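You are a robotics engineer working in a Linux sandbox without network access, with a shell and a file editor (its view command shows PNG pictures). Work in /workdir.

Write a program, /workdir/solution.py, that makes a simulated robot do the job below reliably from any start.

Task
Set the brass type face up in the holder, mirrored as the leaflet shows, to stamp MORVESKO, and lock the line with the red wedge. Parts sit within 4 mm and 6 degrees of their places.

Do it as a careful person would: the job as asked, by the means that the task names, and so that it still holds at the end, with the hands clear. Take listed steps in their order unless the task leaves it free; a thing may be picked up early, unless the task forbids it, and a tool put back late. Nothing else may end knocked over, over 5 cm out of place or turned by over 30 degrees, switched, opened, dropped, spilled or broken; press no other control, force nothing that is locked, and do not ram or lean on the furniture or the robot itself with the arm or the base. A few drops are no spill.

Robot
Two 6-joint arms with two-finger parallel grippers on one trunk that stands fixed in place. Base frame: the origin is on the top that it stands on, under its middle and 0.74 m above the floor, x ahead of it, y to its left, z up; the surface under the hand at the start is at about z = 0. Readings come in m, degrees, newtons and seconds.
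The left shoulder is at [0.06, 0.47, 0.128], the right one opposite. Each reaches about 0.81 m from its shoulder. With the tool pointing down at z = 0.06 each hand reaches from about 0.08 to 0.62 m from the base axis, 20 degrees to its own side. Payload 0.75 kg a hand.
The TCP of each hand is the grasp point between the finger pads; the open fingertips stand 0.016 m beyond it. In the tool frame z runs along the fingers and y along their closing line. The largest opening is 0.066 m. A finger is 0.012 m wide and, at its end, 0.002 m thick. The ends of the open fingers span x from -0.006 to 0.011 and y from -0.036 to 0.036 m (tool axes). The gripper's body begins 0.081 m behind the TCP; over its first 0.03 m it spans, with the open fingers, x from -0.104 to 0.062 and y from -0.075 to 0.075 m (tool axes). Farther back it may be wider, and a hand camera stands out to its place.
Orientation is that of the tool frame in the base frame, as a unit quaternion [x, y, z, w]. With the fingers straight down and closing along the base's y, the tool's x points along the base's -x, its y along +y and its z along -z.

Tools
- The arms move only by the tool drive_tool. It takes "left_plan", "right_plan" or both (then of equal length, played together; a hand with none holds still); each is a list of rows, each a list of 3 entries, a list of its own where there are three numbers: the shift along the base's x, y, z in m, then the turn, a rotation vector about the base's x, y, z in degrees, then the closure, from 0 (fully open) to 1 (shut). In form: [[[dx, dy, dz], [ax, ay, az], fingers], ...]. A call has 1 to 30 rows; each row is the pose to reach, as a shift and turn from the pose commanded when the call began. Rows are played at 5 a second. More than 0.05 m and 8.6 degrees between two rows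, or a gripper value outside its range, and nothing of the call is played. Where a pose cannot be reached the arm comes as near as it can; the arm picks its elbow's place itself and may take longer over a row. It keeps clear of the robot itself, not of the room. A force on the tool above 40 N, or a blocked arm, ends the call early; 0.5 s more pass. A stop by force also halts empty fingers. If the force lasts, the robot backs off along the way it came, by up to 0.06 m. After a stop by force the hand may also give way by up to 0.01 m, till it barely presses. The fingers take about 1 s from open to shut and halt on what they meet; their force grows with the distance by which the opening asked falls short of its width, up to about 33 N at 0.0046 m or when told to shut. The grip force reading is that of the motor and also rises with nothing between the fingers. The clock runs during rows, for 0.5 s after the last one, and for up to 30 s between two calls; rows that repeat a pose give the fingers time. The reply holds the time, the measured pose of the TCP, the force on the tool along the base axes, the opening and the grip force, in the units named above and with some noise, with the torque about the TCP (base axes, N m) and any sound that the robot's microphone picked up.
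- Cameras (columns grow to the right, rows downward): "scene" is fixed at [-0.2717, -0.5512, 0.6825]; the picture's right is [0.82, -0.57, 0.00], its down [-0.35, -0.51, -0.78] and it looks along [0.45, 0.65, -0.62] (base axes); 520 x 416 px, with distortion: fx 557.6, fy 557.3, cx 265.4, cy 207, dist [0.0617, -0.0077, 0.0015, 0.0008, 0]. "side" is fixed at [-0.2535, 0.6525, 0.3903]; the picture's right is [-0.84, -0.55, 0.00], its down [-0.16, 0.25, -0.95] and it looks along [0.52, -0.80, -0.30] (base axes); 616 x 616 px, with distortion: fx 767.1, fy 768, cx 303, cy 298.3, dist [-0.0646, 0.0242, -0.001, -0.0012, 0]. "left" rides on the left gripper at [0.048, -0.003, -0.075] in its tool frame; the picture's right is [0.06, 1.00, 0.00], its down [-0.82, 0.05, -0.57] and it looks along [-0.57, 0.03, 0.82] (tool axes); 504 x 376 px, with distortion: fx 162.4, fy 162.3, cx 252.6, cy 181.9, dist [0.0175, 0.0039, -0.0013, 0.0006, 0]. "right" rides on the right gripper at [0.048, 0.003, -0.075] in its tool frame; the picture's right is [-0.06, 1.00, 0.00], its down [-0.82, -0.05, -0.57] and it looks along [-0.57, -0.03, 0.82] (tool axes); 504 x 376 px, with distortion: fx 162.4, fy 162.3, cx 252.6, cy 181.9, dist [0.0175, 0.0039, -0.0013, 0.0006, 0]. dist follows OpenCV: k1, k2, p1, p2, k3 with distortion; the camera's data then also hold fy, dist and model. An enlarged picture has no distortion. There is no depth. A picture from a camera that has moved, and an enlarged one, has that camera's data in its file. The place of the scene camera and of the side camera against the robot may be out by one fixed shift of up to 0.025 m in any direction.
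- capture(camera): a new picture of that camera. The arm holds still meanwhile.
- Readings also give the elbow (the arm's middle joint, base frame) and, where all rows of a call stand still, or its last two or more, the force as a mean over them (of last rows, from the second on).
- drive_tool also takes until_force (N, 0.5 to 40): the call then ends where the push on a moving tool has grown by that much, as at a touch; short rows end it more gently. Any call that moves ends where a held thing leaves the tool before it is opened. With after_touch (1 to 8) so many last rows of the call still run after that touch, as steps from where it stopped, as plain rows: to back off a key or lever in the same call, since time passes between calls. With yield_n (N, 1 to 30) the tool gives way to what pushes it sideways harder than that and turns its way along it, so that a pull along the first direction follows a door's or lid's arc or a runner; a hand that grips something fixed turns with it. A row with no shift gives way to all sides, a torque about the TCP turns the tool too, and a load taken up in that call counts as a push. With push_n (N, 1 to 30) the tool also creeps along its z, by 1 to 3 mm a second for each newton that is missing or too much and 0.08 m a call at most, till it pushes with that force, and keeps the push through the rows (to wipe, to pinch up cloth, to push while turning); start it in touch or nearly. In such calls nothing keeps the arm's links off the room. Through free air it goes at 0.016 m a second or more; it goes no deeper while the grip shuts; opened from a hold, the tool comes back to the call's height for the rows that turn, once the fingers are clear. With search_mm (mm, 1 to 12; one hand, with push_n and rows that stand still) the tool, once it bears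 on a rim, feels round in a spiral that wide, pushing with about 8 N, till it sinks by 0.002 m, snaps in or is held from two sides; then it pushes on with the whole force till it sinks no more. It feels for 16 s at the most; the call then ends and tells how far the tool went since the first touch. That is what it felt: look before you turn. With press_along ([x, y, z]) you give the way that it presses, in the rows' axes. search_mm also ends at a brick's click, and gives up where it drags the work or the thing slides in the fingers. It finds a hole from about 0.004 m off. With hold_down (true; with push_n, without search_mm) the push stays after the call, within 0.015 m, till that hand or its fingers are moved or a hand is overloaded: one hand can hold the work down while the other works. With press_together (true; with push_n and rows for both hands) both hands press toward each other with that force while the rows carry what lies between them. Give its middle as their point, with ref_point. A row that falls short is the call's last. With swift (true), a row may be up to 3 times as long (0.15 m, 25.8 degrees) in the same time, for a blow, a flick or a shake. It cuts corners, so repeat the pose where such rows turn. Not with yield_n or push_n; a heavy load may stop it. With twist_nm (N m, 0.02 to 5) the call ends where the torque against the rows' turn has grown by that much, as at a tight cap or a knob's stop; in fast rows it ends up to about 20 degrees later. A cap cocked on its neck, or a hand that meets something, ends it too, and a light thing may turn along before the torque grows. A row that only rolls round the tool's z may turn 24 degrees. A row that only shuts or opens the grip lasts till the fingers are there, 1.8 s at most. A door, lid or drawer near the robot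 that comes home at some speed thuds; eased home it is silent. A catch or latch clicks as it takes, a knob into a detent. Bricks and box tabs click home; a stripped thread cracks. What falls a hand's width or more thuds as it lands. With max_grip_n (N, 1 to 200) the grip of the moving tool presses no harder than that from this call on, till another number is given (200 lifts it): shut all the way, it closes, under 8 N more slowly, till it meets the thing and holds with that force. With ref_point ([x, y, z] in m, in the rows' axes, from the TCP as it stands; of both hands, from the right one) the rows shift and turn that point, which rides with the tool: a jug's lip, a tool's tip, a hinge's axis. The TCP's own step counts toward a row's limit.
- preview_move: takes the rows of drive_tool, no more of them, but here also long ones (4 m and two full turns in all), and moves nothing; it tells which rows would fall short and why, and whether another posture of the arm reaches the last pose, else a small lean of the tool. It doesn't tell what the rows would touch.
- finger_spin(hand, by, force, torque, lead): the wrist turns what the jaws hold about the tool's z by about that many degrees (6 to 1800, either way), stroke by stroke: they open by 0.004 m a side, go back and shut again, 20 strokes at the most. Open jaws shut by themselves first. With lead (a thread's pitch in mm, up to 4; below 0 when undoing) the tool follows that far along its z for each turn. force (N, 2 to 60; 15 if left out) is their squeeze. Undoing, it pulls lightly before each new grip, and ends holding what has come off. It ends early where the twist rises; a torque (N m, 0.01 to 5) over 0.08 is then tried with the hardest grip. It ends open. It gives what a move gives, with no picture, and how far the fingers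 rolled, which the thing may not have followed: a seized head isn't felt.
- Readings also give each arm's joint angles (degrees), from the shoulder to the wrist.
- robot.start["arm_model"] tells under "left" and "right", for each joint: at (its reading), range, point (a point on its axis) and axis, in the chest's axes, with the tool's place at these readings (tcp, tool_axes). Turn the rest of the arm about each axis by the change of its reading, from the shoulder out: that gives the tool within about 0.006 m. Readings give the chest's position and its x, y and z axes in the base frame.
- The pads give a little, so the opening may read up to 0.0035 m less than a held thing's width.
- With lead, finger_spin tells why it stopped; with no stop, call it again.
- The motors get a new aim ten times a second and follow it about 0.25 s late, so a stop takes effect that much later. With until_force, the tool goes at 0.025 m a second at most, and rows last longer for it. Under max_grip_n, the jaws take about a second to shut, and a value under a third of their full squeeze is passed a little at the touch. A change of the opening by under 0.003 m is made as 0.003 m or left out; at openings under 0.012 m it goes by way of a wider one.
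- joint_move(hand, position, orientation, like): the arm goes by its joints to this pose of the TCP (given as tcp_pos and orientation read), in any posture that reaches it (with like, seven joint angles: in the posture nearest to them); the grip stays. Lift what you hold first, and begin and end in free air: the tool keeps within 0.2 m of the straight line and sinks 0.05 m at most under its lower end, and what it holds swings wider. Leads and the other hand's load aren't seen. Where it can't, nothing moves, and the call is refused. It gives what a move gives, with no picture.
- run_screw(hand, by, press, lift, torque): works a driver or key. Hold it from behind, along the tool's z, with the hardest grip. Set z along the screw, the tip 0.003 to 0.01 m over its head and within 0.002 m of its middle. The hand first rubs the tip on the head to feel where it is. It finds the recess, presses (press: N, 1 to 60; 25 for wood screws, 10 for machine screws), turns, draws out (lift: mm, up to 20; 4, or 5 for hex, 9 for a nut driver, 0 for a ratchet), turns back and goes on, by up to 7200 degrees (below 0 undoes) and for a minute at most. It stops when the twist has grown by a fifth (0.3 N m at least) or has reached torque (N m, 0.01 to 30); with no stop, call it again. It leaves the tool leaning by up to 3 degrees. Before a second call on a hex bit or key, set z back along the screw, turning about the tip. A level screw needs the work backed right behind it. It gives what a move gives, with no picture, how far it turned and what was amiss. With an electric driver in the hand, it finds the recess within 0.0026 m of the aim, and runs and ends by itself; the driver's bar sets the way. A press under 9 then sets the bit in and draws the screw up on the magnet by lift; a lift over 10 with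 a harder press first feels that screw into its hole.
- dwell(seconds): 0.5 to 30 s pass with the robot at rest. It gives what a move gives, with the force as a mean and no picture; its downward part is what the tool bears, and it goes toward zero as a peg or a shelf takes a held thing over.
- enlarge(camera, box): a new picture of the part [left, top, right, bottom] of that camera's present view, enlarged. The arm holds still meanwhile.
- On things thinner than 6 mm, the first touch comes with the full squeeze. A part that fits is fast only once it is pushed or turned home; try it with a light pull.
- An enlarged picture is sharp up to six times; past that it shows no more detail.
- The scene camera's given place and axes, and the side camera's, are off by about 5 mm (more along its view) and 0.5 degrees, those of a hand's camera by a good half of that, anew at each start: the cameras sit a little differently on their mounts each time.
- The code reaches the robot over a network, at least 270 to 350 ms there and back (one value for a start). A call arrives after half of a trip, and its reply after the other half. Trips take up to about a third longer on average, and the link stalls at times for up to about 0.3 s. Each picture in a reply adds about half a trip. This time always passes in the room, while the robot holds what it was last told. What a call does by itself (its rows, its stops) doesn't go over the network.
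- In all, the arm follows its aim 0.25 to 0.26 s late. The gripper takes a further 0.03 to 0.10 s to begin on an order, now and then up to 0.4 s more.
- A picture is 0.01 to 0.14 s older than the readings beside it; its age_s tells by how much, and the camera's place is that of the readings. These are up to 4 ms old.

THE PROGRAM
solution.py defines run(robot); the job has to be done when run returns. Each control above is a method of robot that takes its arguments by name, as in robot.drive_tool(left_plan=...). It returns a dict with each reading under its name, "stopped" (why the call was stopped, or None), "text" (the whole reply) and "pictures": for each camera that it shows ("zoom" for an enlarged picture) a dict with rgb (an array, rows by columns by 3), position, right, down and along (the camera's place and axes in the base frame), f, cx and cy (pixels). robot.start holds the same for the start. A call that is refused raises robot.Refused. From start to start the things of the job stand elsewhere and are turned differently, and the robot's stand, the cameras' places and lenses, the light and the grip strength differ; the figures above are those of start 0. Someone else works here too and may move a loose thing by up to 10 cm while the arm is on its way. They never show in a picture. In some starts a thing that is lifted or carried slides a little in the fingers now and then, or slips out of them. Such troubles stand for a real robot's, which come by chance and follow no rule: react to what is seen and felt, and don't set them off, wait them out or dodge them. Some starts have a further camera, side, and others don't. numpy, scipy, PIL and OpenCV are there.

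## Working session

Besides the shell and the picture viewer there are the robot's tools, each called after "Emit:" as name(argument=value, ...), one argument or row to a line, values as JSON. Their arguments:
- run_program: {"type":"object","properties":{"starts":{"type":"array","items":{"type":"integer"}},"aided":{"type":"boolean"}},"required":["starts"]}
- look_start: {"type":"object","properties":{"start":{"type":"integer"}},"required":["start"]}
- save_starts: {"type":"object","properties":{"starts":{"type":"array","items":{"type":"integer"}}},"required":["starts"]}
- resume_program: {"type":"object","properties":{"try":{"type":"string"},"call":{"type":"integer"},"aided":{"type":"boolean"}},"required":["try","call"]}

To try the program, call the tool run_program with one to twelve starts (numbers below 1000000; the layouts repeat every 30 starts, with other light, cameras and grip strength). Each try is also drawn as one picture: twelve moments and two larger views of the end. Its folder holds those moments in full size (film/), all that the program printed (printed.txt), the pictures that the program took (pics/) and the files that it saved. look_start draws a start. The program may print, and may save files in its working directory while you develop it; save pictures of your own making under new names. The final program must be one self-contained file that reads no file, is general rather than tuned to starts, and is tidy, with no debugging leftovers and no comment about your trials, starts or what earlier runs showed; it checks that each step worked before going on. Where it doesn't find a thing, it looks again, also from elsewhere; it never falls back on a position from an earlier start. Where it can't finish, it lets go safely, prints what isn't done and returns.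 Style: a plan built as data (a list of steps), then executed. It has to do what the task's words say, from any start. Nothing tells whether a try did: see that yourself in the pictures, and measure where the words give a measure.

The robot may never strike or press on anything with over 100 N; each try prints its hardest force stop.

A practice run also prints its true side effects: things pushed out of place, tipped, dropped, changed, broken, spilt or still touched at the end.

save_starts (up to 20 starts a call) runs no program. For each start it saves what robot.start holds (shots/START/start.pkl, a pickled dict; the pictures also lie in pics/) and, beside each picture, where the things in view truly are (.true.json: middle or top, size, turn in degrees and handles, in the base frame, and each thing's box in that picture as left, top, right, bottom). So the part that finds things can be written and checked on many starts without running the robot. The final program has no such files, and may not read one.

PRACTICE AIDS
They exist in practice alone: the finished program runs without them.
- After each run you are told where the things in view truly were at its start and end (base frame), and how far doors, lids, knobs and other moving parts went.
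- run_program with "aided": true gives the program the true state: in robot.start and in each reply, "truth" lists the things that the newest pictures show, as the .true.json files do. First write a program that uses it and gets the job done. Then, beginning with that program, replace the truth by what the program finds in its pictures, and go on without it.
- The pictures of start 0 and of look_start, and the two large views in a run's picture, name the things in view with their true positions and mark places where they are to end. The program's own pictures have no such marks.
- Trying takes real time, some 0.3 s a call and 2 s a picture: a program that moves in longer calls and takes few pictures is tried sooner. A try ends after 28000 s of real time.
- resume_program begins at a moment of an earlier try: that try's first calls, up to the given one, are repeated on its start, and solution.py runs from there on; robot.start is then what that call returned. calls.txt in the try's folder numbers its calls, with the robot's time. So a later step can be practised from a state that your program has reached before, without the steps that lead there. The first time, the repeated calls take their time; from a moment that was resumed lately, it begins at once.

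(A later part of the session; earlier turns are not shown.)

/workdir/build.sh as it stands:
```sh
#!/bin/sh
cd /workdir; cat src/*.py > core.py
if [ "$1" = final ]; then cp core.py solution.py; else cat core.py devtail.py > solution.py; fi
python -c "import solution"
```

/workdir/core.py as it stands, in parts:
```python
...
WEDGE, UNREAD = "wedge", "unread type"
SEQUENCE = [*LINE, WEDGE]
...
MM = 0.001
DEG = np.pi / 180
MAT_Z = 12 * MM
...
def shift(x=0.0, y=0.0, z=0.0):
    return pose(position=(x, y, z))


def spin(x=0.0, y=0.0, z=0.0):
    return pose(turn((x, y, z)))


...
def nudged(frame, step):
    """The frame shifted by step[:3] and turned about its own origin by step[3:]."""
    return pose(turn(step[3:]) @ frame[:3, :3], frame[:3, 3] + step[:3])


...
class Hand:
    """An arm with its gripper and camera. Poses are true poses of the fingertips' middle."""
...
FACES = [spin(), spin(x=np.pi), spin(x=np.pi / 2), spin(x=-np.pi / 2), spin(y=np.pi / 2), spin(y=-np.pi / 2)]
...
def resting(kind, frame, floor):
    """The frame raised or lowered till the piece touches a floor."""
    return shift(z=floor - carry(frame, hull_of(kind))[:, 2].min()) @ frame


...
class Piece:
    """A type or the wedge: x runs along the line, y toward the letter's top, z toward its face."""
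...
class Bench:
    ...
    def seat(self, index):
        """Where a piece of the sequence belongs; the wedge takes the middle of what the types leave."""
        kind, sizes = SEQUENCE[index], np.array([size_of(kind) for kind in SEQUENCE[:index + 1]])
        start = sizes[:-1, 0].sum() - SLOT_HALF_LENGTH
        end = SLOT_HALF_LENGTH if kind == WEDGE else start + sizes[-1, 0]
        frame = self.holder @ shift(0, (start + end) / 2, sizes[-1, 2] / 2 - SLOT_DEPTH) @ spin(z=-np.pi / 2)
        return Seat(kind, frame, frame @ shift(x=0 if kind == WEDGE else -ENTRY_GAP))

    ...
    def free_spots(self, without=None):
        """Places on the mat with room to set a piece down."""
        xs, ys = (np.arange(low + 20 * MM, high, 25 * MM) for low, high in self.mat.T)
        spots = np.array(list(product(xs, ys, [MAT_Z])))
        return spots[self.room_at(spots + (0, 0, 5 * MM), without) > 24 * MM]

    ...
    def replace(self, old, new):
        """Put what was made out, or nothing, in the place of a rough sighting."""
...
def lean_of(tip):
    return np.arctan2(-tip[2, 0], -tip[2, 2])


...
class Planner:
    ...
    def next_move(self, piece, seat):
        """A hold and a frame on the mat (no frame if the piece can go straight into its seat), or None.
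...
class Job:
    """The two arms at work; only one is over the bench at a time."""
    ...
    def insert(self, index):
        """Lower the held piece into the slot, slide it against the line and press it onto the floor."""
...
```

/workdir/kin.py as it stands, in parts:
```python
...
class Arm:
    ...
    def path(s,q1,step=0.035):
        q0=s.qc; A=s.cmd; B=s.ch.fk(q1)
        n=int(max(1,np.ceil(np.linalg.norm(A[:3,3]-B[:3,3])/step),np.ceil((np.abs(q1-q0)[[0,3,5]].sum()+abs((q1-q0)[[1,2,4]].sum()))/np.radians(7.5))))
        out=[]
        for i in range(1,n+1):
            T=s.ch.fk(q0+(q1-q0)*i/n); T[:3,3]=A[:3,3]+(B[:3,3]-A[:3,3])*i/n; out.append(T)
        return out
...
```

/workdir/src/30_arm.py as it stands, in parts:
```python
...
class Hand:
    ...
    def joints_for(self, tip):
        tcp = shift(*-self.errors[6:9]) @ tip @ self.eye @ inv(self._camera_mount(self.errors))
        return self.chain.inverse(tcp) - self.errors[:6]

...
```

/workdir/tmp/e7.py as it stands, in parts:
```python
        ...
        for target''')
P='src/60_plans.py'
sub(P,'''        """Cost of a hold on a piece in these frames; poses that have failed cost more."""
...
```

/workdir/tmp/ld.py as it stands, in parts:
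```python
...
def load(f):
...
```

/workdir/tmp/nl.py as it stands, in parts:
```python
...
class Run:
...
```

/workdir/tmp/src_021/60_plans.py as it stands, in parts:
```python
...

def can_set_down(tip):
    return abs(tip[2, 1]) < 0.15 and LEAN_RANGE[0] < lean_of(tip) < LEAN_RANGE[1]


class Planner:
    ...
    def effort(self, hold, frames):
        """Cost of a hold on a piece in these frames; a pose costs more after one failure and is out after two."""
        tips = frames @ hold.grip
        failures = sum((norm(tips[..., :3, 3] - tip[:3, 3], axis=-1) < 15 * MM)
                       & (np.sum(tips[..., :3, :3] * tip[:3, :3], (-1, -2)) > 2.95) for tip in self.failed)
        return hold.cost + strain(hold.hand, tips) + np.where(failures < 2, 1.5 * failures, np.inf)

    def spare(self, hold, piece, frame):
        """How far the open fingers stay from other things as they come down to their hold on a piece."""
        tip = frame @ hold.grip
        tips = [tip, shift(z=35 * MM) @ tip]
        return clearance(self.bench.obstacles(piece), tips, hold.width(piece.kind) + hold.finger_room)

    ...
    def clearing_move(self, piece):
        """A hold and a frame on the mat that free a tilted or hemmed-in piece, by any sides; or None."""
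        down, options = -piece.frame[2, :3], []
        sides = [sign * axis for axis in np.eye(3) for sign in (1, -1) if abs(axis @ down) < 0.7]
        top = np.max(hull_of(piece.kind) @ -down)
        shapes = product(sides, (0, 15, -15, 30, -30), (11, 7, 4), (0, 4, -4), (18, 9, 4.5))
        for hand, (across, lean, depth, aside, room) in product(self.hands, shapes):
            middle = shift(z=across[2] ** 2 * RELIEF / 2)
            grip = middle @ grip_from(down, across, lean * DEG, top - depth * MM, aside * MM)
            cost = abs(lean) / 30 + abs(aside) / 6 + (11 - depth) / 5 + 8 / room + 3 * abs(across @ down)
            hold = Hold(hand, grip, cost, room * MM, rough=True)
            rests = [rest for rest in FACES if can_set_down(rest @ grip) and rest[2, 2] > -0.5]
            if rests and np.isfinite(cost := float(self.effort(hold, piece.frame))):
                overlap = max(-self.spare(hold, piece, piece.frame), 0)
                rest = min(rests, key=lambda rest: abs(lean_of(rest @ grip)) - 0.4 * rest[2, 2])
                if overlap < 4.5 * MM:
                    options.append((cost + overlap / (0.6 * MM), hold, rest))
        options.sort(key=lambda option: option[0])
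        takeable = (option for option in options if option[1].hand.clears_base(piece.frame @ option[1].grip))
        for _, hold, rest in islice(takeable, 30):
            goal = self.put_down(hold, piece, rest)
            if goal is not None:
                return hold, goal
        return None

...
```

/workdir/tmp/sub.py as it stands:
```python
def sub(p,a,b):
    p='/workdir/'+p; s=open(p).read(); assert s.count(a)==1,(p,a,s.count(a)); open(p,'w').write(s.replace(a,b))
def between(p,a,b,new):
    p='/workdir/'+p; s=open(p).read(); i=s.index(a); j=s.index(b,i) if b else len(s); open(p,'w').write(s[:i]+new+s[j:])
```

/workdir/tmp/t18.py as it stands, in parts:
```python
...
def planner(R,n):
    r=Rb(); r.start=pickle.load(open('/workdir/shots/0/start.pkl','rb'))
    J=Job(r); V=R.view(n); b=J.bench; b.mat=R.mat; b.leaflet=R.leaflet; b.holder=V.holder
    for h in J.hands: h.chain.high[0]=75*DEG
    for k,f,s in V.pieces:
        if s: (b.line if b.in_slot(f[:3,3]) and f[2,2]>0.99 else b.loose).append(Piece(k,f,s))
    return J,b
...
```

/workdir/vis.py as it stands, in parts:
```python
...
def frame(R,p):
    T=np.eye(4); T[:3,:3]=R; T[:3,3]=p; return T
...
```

```bash
cd /workdir && cat > tmp/pl2.py <<'E'
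import sys,pickle,time
sys.path.insert(0,'/workdir'); sys.path.insert(0,'/workdir/tmp')
import numpy as np, core
from core import *
from nl import Run
name,seed=sys.argv[1],int(sys.argv[2])
R=Run(name)
class Rb: start=pickle.load(open('/workdir/shots/0/start.pkl','rb')); Refused=KeyError
Hand.clears_base=lambda s,t:True
v=[n for n in R.views.values() if n[10] is not None and len(n[9])>=12 and all(p[2] for p in n[9])][0]
res={}
for variant in('old','new'):
    rng=np.random.default_rng(seed); job=Job(Rb()); b=job.bench; b.mat,b.leaflet,b.holder=R.mat,R.leaflet,v[10]
    for h in job.hands:
        h.chain.high[0]=76*DEG
        if variant=='old': h.chain.low[3:5]=-172*DEG,-102*DEG; h.chain.high[3]=172*DEG
    out=[]
    for k in range(30):
        b.loose=[Piece(a,f.copy(),True,True) for a,f,_ in v[9]]
        idx=rng.integers(9); p=next(q for q in b.loose if q.kind==SEQUENCE[idx])
        spots=b.free_spots(p); s=spots[rng.integers(len(spots))]
        p.frame=resting(p.kind,shift(*s)@spin(z=rng.uniform(0,6.28))@FACES[rng.integers(1,6)],MAT_Z)
        n=0
        for n in range(1,9):
            m=job.planner.next_move(p,b.seat(idx))
            if m is None: n=-n; break
            if m[1] is None: break
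            g=m[1]; ax=np.argmax(np.abs(g[2,:3])); a=g[:3,ax]*np.sign(g[2,ax])
            c=np.cross(a,(0,0,1)); ang=np.arcsin(min(norm(c),1))
            p.frame=resting(p.kind,nudged(g,np.append(np.zeros(3),c/max(norm(c),1e-9)*ang)),MAT_Z)
        out.append(n)
    print(name,variant,out,flush=True)
E
(timeout 560 python tmp/pl2.py 022_start70 1 & timeout 560 python tmp/pl2.py 019_start62 2; wait)
```

```text
Traceback (most recent call last):
  File "/workdir/tmp/pl2.py", line 20, in <module>
    idx=rng.integers(9); p=next(q for q in b.loose if q.kind==SEQUENCE[idx])
                           ~~~~^^^^^^^^^^^^^^^^^^^^^^^^^^^^^^^^^^^^^^^^^^^^^
StopIteration
Traceback (most recent call last):
  File "/workdir/tmp/pl2.py", line 20, in <module>
    idx=rng.integers(9); p=next(q for q in b.loose if q.kind==SEQUENCE[idx])
                           ~~~~^^^^^^^^^^^^^^^^^^^^^^^^^^^^^^^^^^^^^^^^^^^^^
StopIteration
```

```bash
cd /workdir && sed -i 's/idx=rng.integers(9); p=next(q for q in b.loose if q.kind==SEQUENCE\[idx\])/idx=rng.integers(9); p=next(q for q in b.loose if q.kind in(SEQUENCE[idx],UNREAD)); p.kind=SEQUENCE[idx]/' tmp/pl2.py && (timeout 560 python tmp/pl2.py 022_start70 1 & timeout 560 python tmp/pl2.py 019_start62 2; wait)
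```

```text
022_start70 old [3, 3, 2, 2, 2, 2, 2, 3, 2, 2, 2, 3, 2, 2, 3, 2, 2, 2, 3, 3, 2, 2, 2, 3, 2, 2, 2, 2, 2, 3]
019_start62 old [2, 3, 2, 2, 2, 2, 2, 2, 2, 2, 2, 3, 2, 2, 2, 2, 3, 2, 3, 3, 2, 2, 3, 2, 2, 3, 2, 2, 2, 2]
022_start70 new [3, 3, 2, 2, 2, 2, 2, 3, 2, 2, 2, 3, 2, 3, 3, 2, 2, 2, 3, 3, 2, 2, 2, 3, 2, 2, 2, 2, 2, 3]
019_start62 new [2, 3, 2, 2, 2, 2, 2, 2, 2, 2, 2, 3, 2, 2, 2, 2, 3, 2, 3, 3, 2, 2, -1, 2, 2, 3, 2, 2, 2, 2]
```

```bash
cd /workdir && cat > tmp/pl3.py <<'E'
exec(open('/workdir/tmp/pl2.py').read().split("res={}")[0])
for variant in('old','new'):
    rng=np.random.default_rng(seed); job=Job(Rb()); b=job.bench; b.mat,b.leaflet,b.holder=R.mat,R.leaflet,v[10]
    for h in job.hands:
        h.chain.high[0]=76*DEG
        if variant=='old': h.chain.low[3:5]=-172*DEG,-102*DEG; h.chain.high[3]=172*DEG
    for k in range(23):
        b.loose=[Piece(a,f.copy(),True,True) for a,f,_ in v[9]]
        idx=rng.integers(9); p=next(q for q in b.loose if q.kind in(SEQUENCE[idx],UNREAD)); p.kind=SEQUENCE[idx]
        spots=b.free_spots(p); s=spots[rng.integers(len(spots))]
        p.frame=resting(p.kind,shift(*s)@spin(z=rng.uniform(0,6.28))@FACES[rng.integers(1,6)],MAT_Z)
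    print(p.kind,p.frame,b.mat,b.holder[:3,3],b.leaflet[0][:3,3])
    m=job.planner.next_move(p,b.seat(idx))
    if m: print(m[0].hand.name,m[0].rough,m[0].hand.joints_for(p.frame@m[0].grip)/DEG,lean_of(p.frame@m[0].grip)/DEG,m[0].hand.joints_for(m[1]@m[0].grip)/DEG)
E
python tmp/pl3.py 019_start62 2
```

```text
K [[-0.84 -0.55 -0.    0.37]
 [-0.55  0.84  0.    0.03]
 [ 0.    0.   -1.    0.02]
 [ 0.    0.    0.    1.  ]] [[ 0.15 -0.36]
 [ 0.39  0.32]] [ 0.22 -0.02  0.04] [0.65 0.06 0.06]
left False [  53.56   21.62  114.05  155.03    6.19 -157.35] 50.00000000000001 [ 60.45  35.53  85.17  40.34  29.32 120.  ]
K [[-0.84 -0.55 -0.    0.37]
 [-0.55  0.84  0.    0.03]
 [ 0.    0.   -1.    0.02]
 [ 0.    0.    0.    1.  ]] [[ 0.15 -0.36]
 [ 0.39  0.32]] [ 0.22 -0.02  0.04] [0.65 0.06 0.06]
```

```bash
cd /workdir && python - <<'E'
import sys; sys.path.insert(0,'tmp')
from sub import sub
p='src/60_plans.py'
sub(p,'''            rests = [rest for rest in FACES if can_set_down(rest @ grip) and rest[2, 2] > -0.5]
            if rests and np.isfinite(cost := float(self.effort(hold, piece.frame))):
                overlap = max(-self.spare(hold, piece, piece.frame), 0)
                rest = min(rests, key=lambda rest: abs(lean_of(rest @ grip)) - 0.4 * rest[2, 2])
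                if overlap < 4.5 * MM:
                    options.append((cost + overlap / (0.6 * MM), hold, rest))
''','''            rests = [rest for rest in FACES if can_set_down(rest @ grip)]
            if rests and np.isfinite(cost := float(self.effort(hold, piece.frame))):
                overlap = max(-self.spare(hold, piece, piece.frame), 0)
                rest = min(rests, key=lambda rest: (face_down(rest), abs(lean_of(rest @ grip)) - 0.4 * rest[2, 2]))
                if overlap < 4.5 * MM:
                    options.append((cost + overlap / (0.6 * MM) + 6 * face_down(rest), hold, rest))
''')
sub(p,'''def can_set_down(tip):''','''def face_down(frame):
    return frame[2, 2] < -0.5


def can_set_down(tip):''')
s=open('tmp/pl2.py').read()
s=s.replace("for variant in('old','new')","for variant in('new',)").replace("range(30)","range(int(sys.argv[3]))")
s=s.replace("        n=0\n","        n=0; f0=p.frame.copy()\n").replace("        out.append(n)\n","        out.append(n)\n        if n<0 or n>4: print(name,k,n,p.kind,f0[:3,3],f0[2,:3],p.frame[:3,3],p.frame[2,:3],flush=True)\n")
s=s.replace("print(name,variant,out,flush=True)","print(name,variant,np.unique(out,return_counts=True),flush=True)")
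open('tmp/pl2.py','w').write(s)
E
./build.sh final; python tmp/pl3.py 019_start62 2 | tail -1; (timeout 500 python tmp/pl2.py 019_start60 3 150 & timeout 500 python tmp/pl2.py 019_start62 4 150; wait)
```

```text
left True [54.6  43.26 59.42  0.   77.32 -2.36] -0.0 [  61.96   33.92   76.34   -0.     69.74 -103.04]
019_start60 new (array([2, 3, 4]), array([91, 58,  1]))
019_start62 new (array([2, 3, 4]), array([110,  39,   1]))
```

```bash
cd /workdir && awk 'length>120' core.py | wc -l; cp core.py tmp/final_032.py; ./build.sh && echo ok
```

```text
0
ok
```

Emit:
run_program(
  starts=[79,80,81,82,83,84,85,86,87,88,89,100],
)

```text
start 79: the program ran to its end; ended at 1164 s after 731 calls; force stops 0; side effects: none; picture: runs/032_start79/film.png
truly, at the start (base frame, m): brass type middle [0.336, 0.215, 0.024], turned 15.0 degrees; brass type middle [0.218, 0.273, 0.024], turned -94.0 degrees; brass type middle [0.384, -0.153, 0.024], turned 90.0 degrees; brass type middle [0.16, -0.207, 0.024], turned 92.0 degrees; brass type middle [0.377, 0.124, 0.024], turned -24.0 degrees; brass type middle [0.215, -0.39, 0.009], turned 173.0 degrees; brass type middle [0.383, 0.012, 0.024], turned 107.0 degrees; brass type middle [0.28, 0.087, 0.024], turned -125.0 degrees; locking wedge middle [0.351, -0.254, 0.022], turned 25.0 degrees; spare type middle [0.288, 0.216, 0.024], turned -90.0 degrees; spare type middle [0.218, 0.164, 0.024], turned -90.0 degrees; foil type holder middle [0.274, -0.028, 0.024], turned -90.0 degrees; foil type board middle [0.276, -0.028, 0.01], turned -90.0 degrees; spare type middle [0.218, -0.168, 0.024], turned -90.0 degrees; foil type leaflet middle [0.545, -0.032, 0.133], turned -85.0 degrees
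truly, at the end (base frame, m): brass type middle [0.221, -0.094, 0.036], turned -90.0 degrees; brass type middle [0.221, 0.016, 0.036], turned -90.0 degrees; brass type middle [0.221, -0.059, 0.036], turned -90.0 degrees; brass type middle [0.221, -0.044, 0.036], turned -90.0 degrees; brass type middle [0.221, -0.029, 0.036], turned -90.0 degrees; brass type middle [0.221, -0.015, 0.036], turned -90.0 degrees; brass type middle [0.221, -0.001, 0.036], turned -90.0 degrees; brass type middle [0.222, -0.076, 0.036], turned -90.0 degrees; locking wedge middle [0.221, 0.036, 0.034], turned -90.0 degrees; spare type middle [0.288, 0.216, 0.024], turned -90.0 degrees; spare type middle [0.218, -0.168, 0.024], turned -90.0 degrees; spare type middle [0.218, 0.164, 0.024], turned -90.0 degrees; beeswax tin middle [0.606, 0.532, 0.025], turned -75.0 degrees; waxed thread cone middle [0.616, -0.608, 0.064], turned 40.0 degrees
Trouble: stopped in row 3 (left hand): the held thing left the tool; the commanded pose is now the measured one
Trouble: stopped in row 2 (left hand): the held thing left the tool; the commanded pose is now the measured one
troubles 2 time 1164 origin [247.8 362.1] calls 731 real 1753 cpu 39

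start 80: the program ran to its end; ended at 753 s after 490 calls; force stops 0; side effects: none; picture: runs/032_start80/film.png
truly, at the start (base frame, m): brass type middle [0.347, 0.215, 0.024], turned 170.0 degrees; brass type middle [0.189, 0.087, 0.024], turned 96.0 degrees; brass type middle [0.327, -0.158, 0.024], turned -157.0 degrees; brass type middle [0.191, -0.227, 0.024], turned 81.0 degrees; brass type middle [0.283, 0.125, 0.024], turned 171.0 degrees; brass type middle [0.306, -0.349, 0.024], turned -106.0 degrees; brass type middle [0.333, 0.141, 0.024], turned 86.0 degrees; brass type middle [0.364, -0.156, 0.024], turned 110.0 degrees; locking wedge middle [0.298, -0.291, 0.022], turned -56.0 degrees; spare type middle [0.288, 0.216, 0.024], turned -90.0 degrees; spare type middle [0.218, 0.164, 0.024], turned -90.0 degrees; foil type leaflet middle [0.533, 0.086, 0.133], turned -92.0 degrees; spare type middle [0.218, -0.168, 0.024], turned -90.0 degrees; foil type holder middle [0.274, -0.028, 0.024], turned -90.0 degrees; foil type board middle [0.276, -0.028, 0.01], turned -90.0 degrees
truly, at the end (base frame, m): brass type middle [0.222, -0.093, 0.036], turned -90.0 degrees; brass type middle [0.222, 0.016, 0.036], turned -90.0 degrees; brass type middle [0.221, -0.059, 0.036], turned -90.0 degrees; brass type middle [0.221, -0.043, 0.036], turned -90.0 degrees; brass type middle [0.221, -0.029, 0.036], turned -90.0 degrees; brass type middle [0.221, -0.015, 0.036], turned -90.0 degrees; brass type middle [0.222, 0.0, 0.036], turned -90.0 degrees; brass type middle [0.221, -0.075, 0.036], turned -90.0 degrees; locking wedge middle [0.222, 0.036, 0.034], turned 90.0 degrees; spare type middle [0.288, 0.216, 0.024], turned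 -90.0 degrees; spare type middle [0.218, -0.168, 0.024], turned -90.0 degrees; spare type middle [0.218, 0.164, 0.024], turned -90.0 degrees; beeswax tin middle [0.606, 0.532, 0.025], turned -75.0 degrees; waxed thread cone middle [0.616, -0.608, 0.064], turned 40.0 degrees
troubles 0 time 753 origin [296.4 356.2] calls 490 real 1191 cpu 22

start 81: the program ran to its end; ended at 806 s after 506 calls; force stops 0; side effects: none; picture: runs/032_start81/film.png
truly, at the start (base frame, m): brass type middle [0.233, 0.262, 0.024], turned -7.0 degrees; brass type middle [0.198, 0.206, 0.024], turned 166.0 degrees; brass type middle [0.276, -0.206, 0.024], turned -166.0 degrees; brass type middle [0.172, -0.326, 0.024], turned 162.0 degrees; brass type middle [0.326, 0.136, 0.024], turned -19.0 degrees; brass type middle [0.343, -0.254, 0.024], turned 168.0 degrees; brass type middle [0.276, -0.165, 0.024], turned -159.0 degrees; brass type middle [0.381, -0.048, 0.024], turned 6.0 degrees; locking wedge middle [0.189, -0.28, 0.022], turned 8.0 degrees; foil type holder middle [0.274, -0.028, 0.024], turned -90.0 degrees; foil type board middle [0.276, -0.028, 0.01], turned -90.0 degrees; foil type leaflet middle [0.563, 0.006, 0.133], turned -91.0 degrees; spare type middle [0.218, 0.164, 0.024], turned -90.0 degrees; spare type middle [0.288, 0.216, 0.024], turned -90.0 degrees; spare type middle [0.218, -0.168, 0.024], turned -90.0 degrees
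truly, at the end (base frame, m): brass type middle [0.222, -0.093, 0.036], turned -90.0 degrees; brass type middle [0.221, 0.016, 0.036], turned -90.0 degrees; brass type middle [0.222, -0.059, 0.036], turned -90.0 degrees; brass type middle [0.222, -0.044, 0.036], turned -90.0 degrees; brass type middle [0.221, -0.029, 0.036], turned -90.0 degrees; brass type middle [0.221, -0.015, 0.036], turned -90.0 degrees; brass type middle [0.221, 0.0, 0.036], turned -90.0 degrees; brass type middle [0.222, -0.075, 0.036], turned -90.0 degrees; locking wedge middle [0.221, 0.036, 0.034], turned 90.0 degrees; spare type middle [0.288, 0.216, 0.024], turned -90.0 degrees; spare type middle [0.218, 0.164, 0.024], turned -90.0 degrees; spare type middle [0.218, -0.168, 0.024], turned -90.0 degrees; beeswax tin middle [0.606, 0.532, 0.025], turned -75.0 degrees; waxed thread cone middle [0.616, -0.608, 0.064], turned 40.0 degrees
Trouble: the O is not where it was
troubles 1 time 806 origin [237.8 366. ] calls 506 real 1186 cpu 23

start 82: the program ran to its end; ended at 774 s after 501 calls; force stops 0; side effects: none; picture: runs/032_start82/film.png
truly, at the start (base frame, m): brass type middle [0.287, 0.072, 0.024], turned -145.0 degrees; brass type middle [0.34, 0.235, 0.024], turned 86.0 degrees; brass type middle [0.422, -0.286, 0.024], turned -74.0 degrees; brass type middle [0.279, -0.288, 0.024], turned -70.0 degrees; brass type middle [0.4, 0.09, 0.024], turned -179.0 degrees; brass type middle [0.223, -0.198, 0.024], turned 61.0 degrees; brass type middle [0.423, -0.083, 0.024], turned 161.0 degrees; brass type middle [0.366, -0.198, 0.024], turned 31.0 degrees; locking wedge middle [0.437, -0.331, 0.022], turned -40.0 degrees; spare type middle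 [0.268, -0.218, 0.024], turned -90.0 degrees; spare type middle [0.268, 0.114, 0.024], turned -90.0 degrees; spare type middle [0.338, 0.166, 0.024], turned -90.0 degrees; foil type holder middle [0.324, -0.078, 0.024], turned -90.0 degrees; foil type board middle [0.326, -0.078, 0.01], turned -90.0 degrees; foil type leaflet middle [0.569, -0.039, 0.133], turned -90.0 degrees
truly, at the end (base frame, m): brass type middle [0.271, -0.143, 0.036], turned -90.0 degrees; brass type middle [0.272, -0.034, 0.036], turned -90.0 degrees; brass type middle [0.271, -0.109, 0.036], turned -90.0 degrees; brass type middle [0.271, -0.093, 0.036], turned -90.0 degrees; brass type middle [0.271, -0.078, 0.036], turned -90.0 degrees; brass type middle [0.271, -0.065, 0.036], turned -90.0 degrees; brass type middle [0.272, -0.05, 0.036], turned -90.0 degrees; brass type middle [0.271, -0.125, 0.036], turned -90.0 degrees; locking wedge middle [0.272, -0.013, 0.034], turned 90.0 degrees; spare type middle [0.268, -0.218, 0.024], turned -90.0 degrees; spare type middle [0.338, 0.166, 0.024], turned -90.0 degrees; spare type middle [0.268, 0.114, 0.024], turned -90.0 degrees; foil type holder middle [0.324, -0.078, 0.024], turned -90.0 degrees; foil type board middle [0.326, -0.078, 0.01], turned -90.0 degrees; beeswax tin middle [0.656, 0.482, 0.025], turned -75.0 degrees
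troubles 0 time 774 origin [247.3 359.4] calls 501 real 1226 cpu 23

start 83: the program ran to its end; ended at 761 s after 511 calls; force stops 0; side effects: none; picture: runs/032_start83/film.png
truly, at the start (base frame, m): brass type middle [0.249, 0.241, 0.024], turned 159.0 degrees; brass type middle [0.231, 0.035, 0.024], turned 29.0 degrees; brass type middle [0.425, -0.202, 0.024], turned 70.0 degrees; brass type middle [0.225, -0.365, 0.024], turned -90.0 degrees; brass type middle [0.405, 0.116, 0.024], turned 88.0 degrees; brass type middle [0.255, -0.386, 0.024], turned -170.0 degrees; brass type middle [0.43, -0.158, 0.024], turned -84.0 degrees; brass type middle [0.399, -0.271, 0.024], turned 129.0 degrees; locking wedge middle [0.392, -0.314, 0.022], turned 155.0 degrees; spare type middle [0.338, 0.166, 0.024], turned -90.0 degrees; spare type middle [0.268, 0.114, 0.024], turned -90.0 degrees; foil type holder middle [0.324, -0.078, 0.024], turned -90.0 degrees; spare type middle [0.268, -0.218, 0.024], turned -90.0 degrees; foil type board middle [0.326, -0.078, 0.01], turned -90.0 degrees; foil type leaflet middle [0.591, -0.011, 0.133], turned -98.0 degrees
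truly, at the end (base frame, m): brass type middle [0.271, -0.143, 0.036], turned -90.0 degrees; brass type middle [0.271, -0.034, 0.036], turned -90.0 degrees; brass type middle [0.271, -0.109, 0.036], turned -90.0 degrees; brass type middle [0.271, -0.093, 0.036], turned -90.0 degrees; brass type middle [0.271, -0.079, 0.036], turned -90.0 degrees; brass type middle [0.271, -0.065, 0.036], turned -90.0 degrees; brass type middle [0.272, -0.05, 0.036], turned -90.0 degrees; brass type middle [0.271, -0.125, 0.036], turned -90.0 degrees; locking wedge middle [0.272, -0.013, 0.034], turned 90.0 degrees; spare type middle [0.268, -0.218, 0.024], turned -90.0 degrees; spare type middle [0.338, 0.166, 0.024], turned -90.0 degrees; spare type middle [0.268, 0.114, 0.024], turned -90.0 degrees; foil type holder middle [0.324, -0.078, 0.024], turned -90.0 degrees; foil type board middle [0.326, -0.078, 0.01], turned -90.0 degrees; beeswax tin middle [0.656, 0.482, 0.025], turned -75.0 degrees
troubles 0 time 761 origin [250.8 367.3] calls 511 real 1206 cpu 23

start 84: the program ran to its end; ended at 1040 s after 635 calls; force stops 0; side effects: none; picture: runs/032_start84/film.png
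truly, at the start (base frame, m): brass type middle [0.174, 0.244, 0.024], turned 144.0 degrees; brass type middle [0.353, 0.247, 0.024], turned -72.0 degrees; brass type middle [0.348, -0.137, 0.024], turned 159.0 degrees; brass type middle [0.305, -0.288, 0.024], turned -121.0 degrees; brass type middle [0.275, 0.166, 0.024], turned 12.0 degrees; brass type middle [0.127, -0.073, 0.007], turned 0.0 degrees; brass type middle [0.372, 0.02, 0.024], turned 109.0 degrees; brass type middle [0.287, -0.18, 0.024], turned 116.0 degrees; locking wedge middle [0.133, -0.152, 0.009], turned -121.0 degrees; spare type middle [0.288, 0.266, 0.024], turned -90.0 degrees; spare type middle [0.218, -0.118, 0.024], turned -90.0 degrees; spare type middle [0.218, 0.214, 0.024], turned -90.0 degrees; foil type holder middle [0.274, 0.022, 0.024], turned -90.0 degrees; foil type board middle [0.276, 0.022, 0.01], turned -90.0 degrees; foil type leaflet middle [0.541, -0.001, 0.133], turned -88.0 degrees
truly, at the end (base frame, m): brass type middle [0.222, -0.043, 0.036], turned -90.0 degrees; brass type middle [0.222, 0.066, 0.036], turned -90.0 degrees; brass type middle [0.222, -0.009, 0.036], turned -90.0 degrees; brass type middle [0.222, 0.006, 0.036], turned -90.0 degrees; brass type middle [0.222, 0.021, 0.036], turned -90.0 degrees; brass type middle [0.222, 0.035, 0.036], turned -90.0 degrees; brass type middle [0.222, 0.049, 0.036], turned -90.0 degrees; brass type middle [0.221, -0.025, 0.036], turned -90.0 degrees; locking wedge middle [0.222, 0.084, 0.034], turned -90.0 degrees; spare type middle [0.288, 0.266, 0.024], turned -90.0 degrees; spare type middle [0.218, 0.214, 0.024], turned -90.0 degrees; spare type middle [0.218, -0.118, 0.024], turned -90.0 degrees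; waxed thread cone middle [0.616, -0.558, 0.064], turned 40.0 degrees; beeswax tin middle [0.606, 0.582, 0.025], turned -75.0 degrees
troubles 0 time 1040 origin [294.  366.1] calls 635 real 1682 cpu 34

start 85: the program ran to its end; ended at 781 s after 507 calls; force stops 0; side effects: none; picture: runs/032_start85/film.png
truly, at the start (base frame, m): brass type middle [0.157, 0.122, 0.024], turned 112.0 degrees; brass type middle [0.234, 0.266, 0.024], turned 174.0 degrees; brass type middle [0.35, -0.112, 0.024], turned 150.0 degrees; brass type middle [0.174, -0.285, 0.024], turned 144.0 degrees; brass type middle [0.371, 0.188, 0.024], turned -173.0 degrees; brass type middle [0.276, -0.313, 0.024], turned 28.0 degrees; brass type middle [0.262, 0.203, 0.024], turned 163.0 degrees; brass type middle [0.37, -0.149, 0.024], turned -165.0 degrees; locking wedge middle [0.358, -0.283, 0.022], turned -135.0 degrees; spare type middle [0.288, 0.266, 0.024], turned -90.0 degrees; spare type middle [0.218, -0.118, 0.024], turned -90.0 degrees; spare type middle [0.218, 0.214, 0.024], turned -90.0 degrees; foil type holder middle [0.274, 0.022, 0.024], turned -90.0 degrees; foil type board middle [0.276, 0.022, 0.01], turned -90.0 degrees; foil type leaflet middle [0.533, 0.018, 0.133], turned -84.0 degrees
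truly, at the end (base frame, m): brass type middle [0.221, -0.043, 0.036], turned -90.0 degrees; brass type middle [0.221, 0.066, 0.036], turned -90.0 degrees; brass type middle [0.221, -0.009, 0.036], turned -90.0 degrees; brass type middle [0.221, 0.006, 0.036], turned -90.0 degrees; brass type middle [0.221, 0.021, 0.036], turned -90.0 degrees; brass type middle [0.221, 0.035, 0.036], turned -90.0 degrees; brass type middle [0.221, 0.05, 0.036], turned -90.0 degrees; brass type middle [0.221, -0.025, 0.036], turned -90.0 degrees; locking wedge middle [0.221, 0.085, 0.034], turned 90.0 degrees; spare type middle [0.288, 0.266, 0.024], turned -90.0 degrees; spare type middle [0.218, 0.214, 0.024], turned -90.0 degrees; spare type middle [0.218, -0.118, 0.024], turned -90.0 degrees; waxed thread cone middle [0.616, -0.558, 0.064], turned 40.0 degrees
Trouble: the V is not where it was
troubles 1 time 781 origin [255.1 371.8] calls 507 real 1210 cpu 23

start 86: the program ran to its end; ended at 865 s after 573 calls; force stops 0; side effects: none; picture: runs/032_start86/film.png
truly, at the start (base frame, m): brass type middle [0.394, 0.272, 0.024], turned 141.0 degrees; brass type middle [0.241, 0.137, 0.024], turned -136.0 degrees; brass type middle [0.432, 0.046, 0.024], turned -59.0 degrees; brass type middle [0.182, -0.185, 0.009], turned 80.0 degrees; brass type middle [0.38, 0.146, 0.024], turned -93.0 degrees; brass type middle [0.303, -0.207, 0.024], turned -24.0 degrees; brass type middle [0.386, 0.219, 0.024], turned -171.0 degrees; brass type middle [0.43, -0.19, 0.024], turned -25.0 degrees; locking wedge middle [0.247, -0.267, 0.022], turned 17.0 degrees; foil type holder middle [0.324, 0.022, 0.024], turned -90.0 degrees; spare type middle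 [0.268, -0.118, 0.024], turned -90.0 degrees; foil type board middle [0.326, 0.022, 0.01], turned -90.0 degrees; spare type middle [0.338, 0.266, 0.024], turned -90.0 degrees; spare type middle [0.268, 0.214, 0.024], turned -90.0 degrees; foil type leaflet middle [0.6, 0.11, 0.133], turned -92.0 degrees
truly, at the end (base frame, m): brass type middle [0.272, -0.044, 0.036], turned -90.0 degrees; brass type middle [0.272, 0.066, 0.036], turned -90.0 degrees; brass type middle [0.272, -0.01, 0.036], turned -90.0 degrees; brass type middle [0.271, 0.006, 0.036], turned -90.0 degrees; brass type middle [0.271, 0.021, 0.036], turned -90.0 degrees; brass type middle [0.271, 0.034, 0.036], turned -90.0 degrees; brass type middle [0.272, 0.049, 0.036], turned -90.0 degrees; brass type middle [0.271, -0.026, 0.036], turned -90.0 degrees; locking wedge middle [0.272, 0.084, 0.034], turned -90.0 degrees; spare type middle [0.338, 0.266, 0.024], turned -90.0 degrees; spare type middle [0.268, 0.214, 0.024], turned -90.0 degrees; spare type middle [0.268, -0.118, 0.024], turned -90.0 degrees; waxed thread cone middle [0.666, -0.558, 0.064], turned 40.0 degrees
troubles 0 time 865 origin [252.1 368.1] calls 573 real 1356 cpu 28

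start 87: the program ran to its end; ended at 746 s after 473 calls; force stops 0; side effects: none; picture: runs/032_start87/film.png
truly, at the start (base frame, m): brass type middle [0.332, 0.201, 0.024], turned -20.0 degrees; brass type middle [0.202, 0.296, 0.024], turned 65.0 degrees; brass type middle [0.366, -0.153, 0.024], turned 156.0 degrees; brass type middle [0.261, -0.27, 0.024], turned -14.0 degrees; brass type middle [0.373, -0.075, 0.024], turned -119.0 degrees; brass type middle [0.354, -0.329, 0.024], turned -169.0 degrees; brass type middle [0.287, 0.171, 0.024], turned 1.0 degrees; brass type middle [0.386, -0.023, 0.024], turned 113.0 degrees; locking wedge middle [0.178, -0.305, 0.022], turned -118.0 degrees; spare type middle [0.218, 0.164, 0.024], turned -90.0 degrees; spare type middle [0.218, -0.168, 0.024], turned -90.0 degrees; foil type holder middle [0.274, -0.028, 0.024], turned -90.0 degrees; spare type middle [0.288, 0.216, 0.024], turned -90.0 degrees; foil type board middle [0.276, -0.028, 0.01], turned -90.0 degrees; foil type leaflet middle [0.538, 0.038, 0.133], turned -83.0 degrees
truly, at the end (base frame, m): brass type middle [0.222, -0.094, 0.036], turned -90.0 degrees; brass type middle [0.221, 0.016, 0.036], turned -90.0 degrees; brass type middle [0.221, -0.059, 0.036], turned -90.0 degrees; brass type middle [0.221, -0.044, 0.036], turned -90.0 degrees; brass type middle [0.221, -0.029, 0.036], turned -90.0 degrees; brass type middle [0.221, -0.015, 0.036], turned -90.0 degrees; brass type middle [0.221, -0.001, 0.036], turned -90.0 degrees; brass type middle [0.221, -0.076, 0.036], turned -90.0 degrees; locking wedge middle [0.222, 0.035, 0.034], turned -90.0 degrees; spare type middle [0.288, 0.216, 0.024],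 turned -90.0 degrees; spare type middle [0.218, -0.168, 0.024], turned -90.0 degrees; spare type middle [0.218, 0.164, 0.024], turned -90.0 degrees; beeswax tin middle [0.606, 0.532, 0.025], turned -75.0 degrees; waxed thread cone middle [0.616, -0.608, 0.064], turned 40.0 degrees
troubles 0 time 746 origin [289.4 362.1] calls 473 real 1255 cpu 22

start 88: the program ran to its end; ended at 728 s after 487 calls; force stops 0; side effects: none; picture: runs/032_start88/film.png
truly, at the start (base frame, m): brass type middle [0.303, 0.176, 0.024], turned 162.0 degrees; brass type middle [0.193, 0.182, 0.012], turned -91.0 degrees; brass type middle [0.437, -0.169, 0.024], turned -118.0 degrees; brass type middle [0.309, -0.261, 0.024], turned 106.0 degrees; brass type middle [0.329, 0.128, 0.024], turned 149.0 degrees; brass type middle [0.268, -0.284, 0.024], turned 164.0 degrees; brass type middle [0.433, 0.114, 0.024], turned -180.0 degrees; brass type middle [0.421, -0.045, 0.024], turned 78.0 degrees; locking wedge middle [0.25, -0.139, 0.022], turned -4.0 degrees; spare type middle [0.268, 0.164, 0.024], turned -90.0 degrees; spare type middle [0.338, 0.216, 0.024], turned -90.0 degrees; foil type holder middle [0.324, -0.028, 0.024], turned -90.0 degrees; spare type middle [0.268, -0.168, 0.024], turned -90.0 degrees; foil type board middle [0.326, -0.028, 0.01], turned -90.0 degrees; foil type leaflet middle [0.614, -0.021, 0.133], turned -88.0 degrees
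truly, at the end (base frame, m): brass type middle [0.271, -0.093, 0.036], turned -90.0 degrees; brass type middle [0.271, 0.016, 0.036], turned -90.0 degrees; brass type middle [0.271, -0.059, 0.036], turned -90.0 degrees; brass type middle [0.271, -0.043, 0.036], turned -90.0 degrees; brass type middle [0.271, -0.029, 0.036], turned -90.0 degrees; brass type middle [0.271, -0.015, 0.036], turned -90.0 degrees; brass type middle [0.271, 0.0, 0.036], turned -90.0 degrees; brass type middle [0.271, -0.075, 0.036], turned -90.0 degrees; locking wedge middle [0.271, 0.036, 0.034], turned -90.0 degrees; spare type middle [0.338, 0.216, 0.024], turned -90.0 degrees; spare type middle [0.268, -0.168, 0.024], turned -90.0 degrees; spare type middle [0.268, 0.164, 0.024], turned -90.0 degrees
troubles 0 time 728 origin [294.4 364. ] calls 487 real 1166 cpu 23

start 89: the program ran to its end; ended at 916 s after 584 calls; force stops 0; side effects: none; picture: runs/032_start89/film.png
truly, at the start (base frame, m): brass type middle [0.329, 0.24, 0.024], turned 54.0 degrees; brass type middle [0.301, 0.051, 0.024], turned -131.0 degrees; brass type middle [0.432, -0.229, 0.024], turned -103.0 degrees; brass type middle [0.178, -0.242, 0.009], turned 83.0 degrees; brass type middle [0.434, 0.114, 0.024], turned 114.0 degrees; brass type middle [0.397, -0.3, 0.024], turned -108.0 degrees; brass type middle [0.426, 0.074, 0.024], turned -173.0 degrees; brass type middle [0.423, -0.048, 0.024], turned 135.0 degrees; locking wedge middle [0.324, -0.41, 0.022], turned -99.0 degrees; spare type middle [0.338, 0.166, 0.024], turned -90.0 degrees; spare type middle [0.268, 0.114, 0.024], turned -90.0 degrees; spare type middle [0.268, -0.218, 0.024], turned -90.0 degrees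; foil type holder middle [0.324, -0.078, 0.024], turned -90.0 degrees; foil type board middle [0.326, -0.078, 0.01], turned -90.0 degrees; foil type leaflet middle [0.605, -0.054, 0.133], turned -88.0 degrees
truly, at the end (base frame, m): brass type middle [0.271, -0.143, 0.036], turned -90.0 degrees; brass type middle [0.271, -0.034, 0.036], turned -90.0 degrees; brass type middle [0.271, -0.109, 0.036], turned -90.0 degrees; brass type middle [0.272, -0.093, 0.036], turned -90.0 degrees; brass type middle [0.271, -0.078, 0.036], turned -90.0 degrees; brass type middle [0.271, -0.065, 0.036], turned -90.0 degrees; brass type middle [0.272, -0.05, 0.036], turned -90.0 degrees; brass type middle [0.272, -0.125, 0.036], turned -90.0 degrees; locking wedge middle [0.272, -0.013, 0.034], turned -90.0 degrees; spare type middle [0.268, -0.218, 0.024], turned -90.0 degrees; spare type middle [0.338, 0.166, 0.024], turned -90.0 degrees; spare type middle [0.268, 0.114, 0.024], turned -90.0 degrees; foil type holder middle [0.324, -0.078, 0.024], turned -90.0 degrees; beeswax tin middle [0.656, 0.482, 0.025], turned -75.0 degrees; foil type board middle [0.326, -0.078, 0.01], turned -90.0 degrees
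troubles 0 time 915 origin [245.2 368. ] calls 584 real 1422 cpu 29

start 100: the program ran to its end; ended at 911 s after 576 calls; force stops 0; side effects: none; picture: runs/032_start100/film.png
truly, at the start (base frame, m): brass type middle [0.184, 0.113, 0.01], turned -116.0 degrees; brass type middle [0.261, 0.26, 0.024], turned -96.0 degrees; brass type middle [0.385, -0.261, 0.024], turned 158.0 degrees; brass type middle [0.418, -0.314, 0.024], turned -83.0 degrees; brass type middle [0.359, 0.044, 0.024], turned -102.0 degrees; brass type middle [0.357, -0.343, 0.024], turned -143.0 degrees; brass type middle [0.421, -0.121, 0.024], turned 128.0 degrees; brass type middle [0.357, -0.207, 0.024], turned 61.0 degrees; locking wedge middle [0.412, -0.382, 0.022], turned 74.0 degrees; foil type holder middle [0.324, -0.078, 0.024], turned -90.0 degrees; spare type middle [0.268, 0.114, 0.024], turned -90.0 degrees; foil type board middle [0.326, -0.078, 0.01], turned -90.0 degrees; spare type middle [0.338, 0.166, 0.024], turned -90.0 degrees; spare type middle [0.268, -0.218, 0.024], turned -90.0 degrees; foil type leaflet middle [0.574, -0.111, 0.133], turned -87.0 degrees
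truly, at the end (base frame, m): brass type middle [0.271, -0.143, 0.036], turned -90.0 degrees; brass type middle [0.271, -0.034, 0.036], turned -90.0 degrees; brass type middle [0.271, -0.109, 0.036], turned -90.0 degrees; brass type middle [0.271, -0.093, 0.036], turned -90.0 degrees; brass type middle [0.271, -0.079, 0.036], turned -90.0 degrees; brass type middle [0.271, -0.065, 0.036], turned -90.0 degrees; brass type middle [0.271, -0.05, 0.036], turned -90.0 degrees; brass type middle [0.271, -0.125, 0.036], turned -90.0 degrees; locking wedge middle [0.271, -0.014, 0.034], turned 90.0 degrees; spare type middle [0.268, -0.218, 0.024], turned -90.0 degrees; spare type middle [0.338, 0.166, 0.024], turned -90.0 degrees; spare type middle [0.268, 0.114, 0.024], turned -90.0 degrees; foil type holder middle [0.324, -0.078, 0.024], turned -90.0 degrees; foil type board middle [0.326, -0.078, 0.01], turned -90.0 degrees; beeswax tin middle [0.656, 0.482, 0.025], turned -75.0 degrees
Trouble: the S is not where it was
troubles 1 time 911 origin [254.1 365.1] calls 576 real 1346 cpu 27
```

```bash
cd /workdir && ./build.sh final && cmp solution.py tmp/final_032.py && md5sum solution.py && python - <<'E'
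import pickle,glob,numpy as np
for f in sorted(glob.glob('runs/032*/notes.pkl')):
    N=pickle.load(open(f,'rb'))['notes']
    R=[n[4] for n in N if n[0]=='call' and 'left_joint angles' in n[4]]
    q=np.array([r[h+'_joint angles'] for r in R for h in('left','right')])
    F=max(np.linalg.norm(r[h+'_force']) for r in R for h in('left','right'))
    print(f[5:17],'pitch min',q[:,5].min(),'roll4',np.abs(q[:,4]).max(),'roll6',np.abs(q[:,6]).max(),'max force',round(F,1))
E
grep -c "reach" runs/032*/trace.txt | tr '\n' ' '; grep -n -i "debug\|trial\|start [0-9]\|open(\|pickle\|truth" solution.py
```

```text
8a13ffd79c22ec46d5970a1d91c7c3e1  solution.py
032_start100 pitch min 33.3 roll4 67.9 roll6 166.1 max force 20.2
032_start79/ pitch min 31.9 roll4 86.2 roll6 166.0 max force 19.1
032_start80/ pitch min 51.5 roll4 18.0 roll6 167.1 max force 20.9
032_start81/ pitch min 46.2 roll4 13.2 roll6 166.4 max force 19.6
032_start82/ pitch min 46.1 roll4 17.9 roll6 165.4 max force 22.3
032_start83/ pitch min 51.1 roll4 15.3 roll6 166.0 max force 17.4
032_start84/ pitch min 25.8 roll4 74.2 roll6 165.2 max force 28.1
032_start85/ pitch min 50.2 roll4 21.6 roll6 167.8 max force 23.8
032_start86/ pitch min 51.6 roll4 58.2 roll6 157.1 max force 25.4
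032_start87/ pitch min 46.2 roll4 18.4 roll6 163.3 max force 17.4
032_start88/ pitch min 50.1 roll4 12.8 roll6 154.3 max force 19.3
032_start89/ pitch min 35.2 roll4 66.7 roll6 166.9 max force 22.6
runs/032_start100/trace.txt:0 runs/032_start79/trace.txt:9 runs/032_start80/trace.txt:0 runs/032_start81/trace.txt:0 runs/032_start82/trace.txt:0 runs/032_start83/trace.txt:0 runs/032_start84/trace.txt:0 runs/032_start85/trace.txt:0 runs/032_start86/trace.txt:0 runs/032_start87/trace.txt:0 runs/032_start88/trace.txt:0 runs/032_start89/trace.txt:0 620:            trial = np.array([(free + blocked) / 2, 0.45, 1.35, 0, np.pi - 1.8, 0])
621:            reached = self._may_follow([np.append(55 * DEG, trial[1:]), trial])
622:            free, blocked = (trial[0], blocked) if reached else (free, trial[0])
745:    trials = np.array(list(product(np.arange(-10, 11) * MM, repeat=3)))
746:    pixels = view.project(points - trials[:, None])
748:    errors = np.append(trials[contrasts.argmax()] / MM, 0)
```

```bash
cd /workdir && grep "reach" runs/032_start79/trace.txt | cut -c1-200 | head -4
```

```text
 372   595      preview right [ 213.3 -389.3    6.9] False right hand would fall short: row 25 (row 25: the arm would meet the robot's body; short by 0.021 m and 0.0 degrees; no clear posture reaches 
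 373   595      preview right [ 213.4 -389.3   10.8] False right hand would fall short: row 25 (row 25: the arm would meet the robot's body; short by 0.021 m and 0.0 degrees; no clear posture reaches 
 374   595      preview right [ 213.4 -389.3   14.7] False right hand would fall short: row 25 (row 25: the arm would meet the robot's body; short by 0.021 m and 0.0 degrees; no clear posture reaches 
 375   595      preview right [ 213.5 -389.9    4.9] False right hand would fall short: row 25 (row 25: the arm would meet the robot's body; short by 0.007 m and 0.0 degrees; no clear posture reaches 
```

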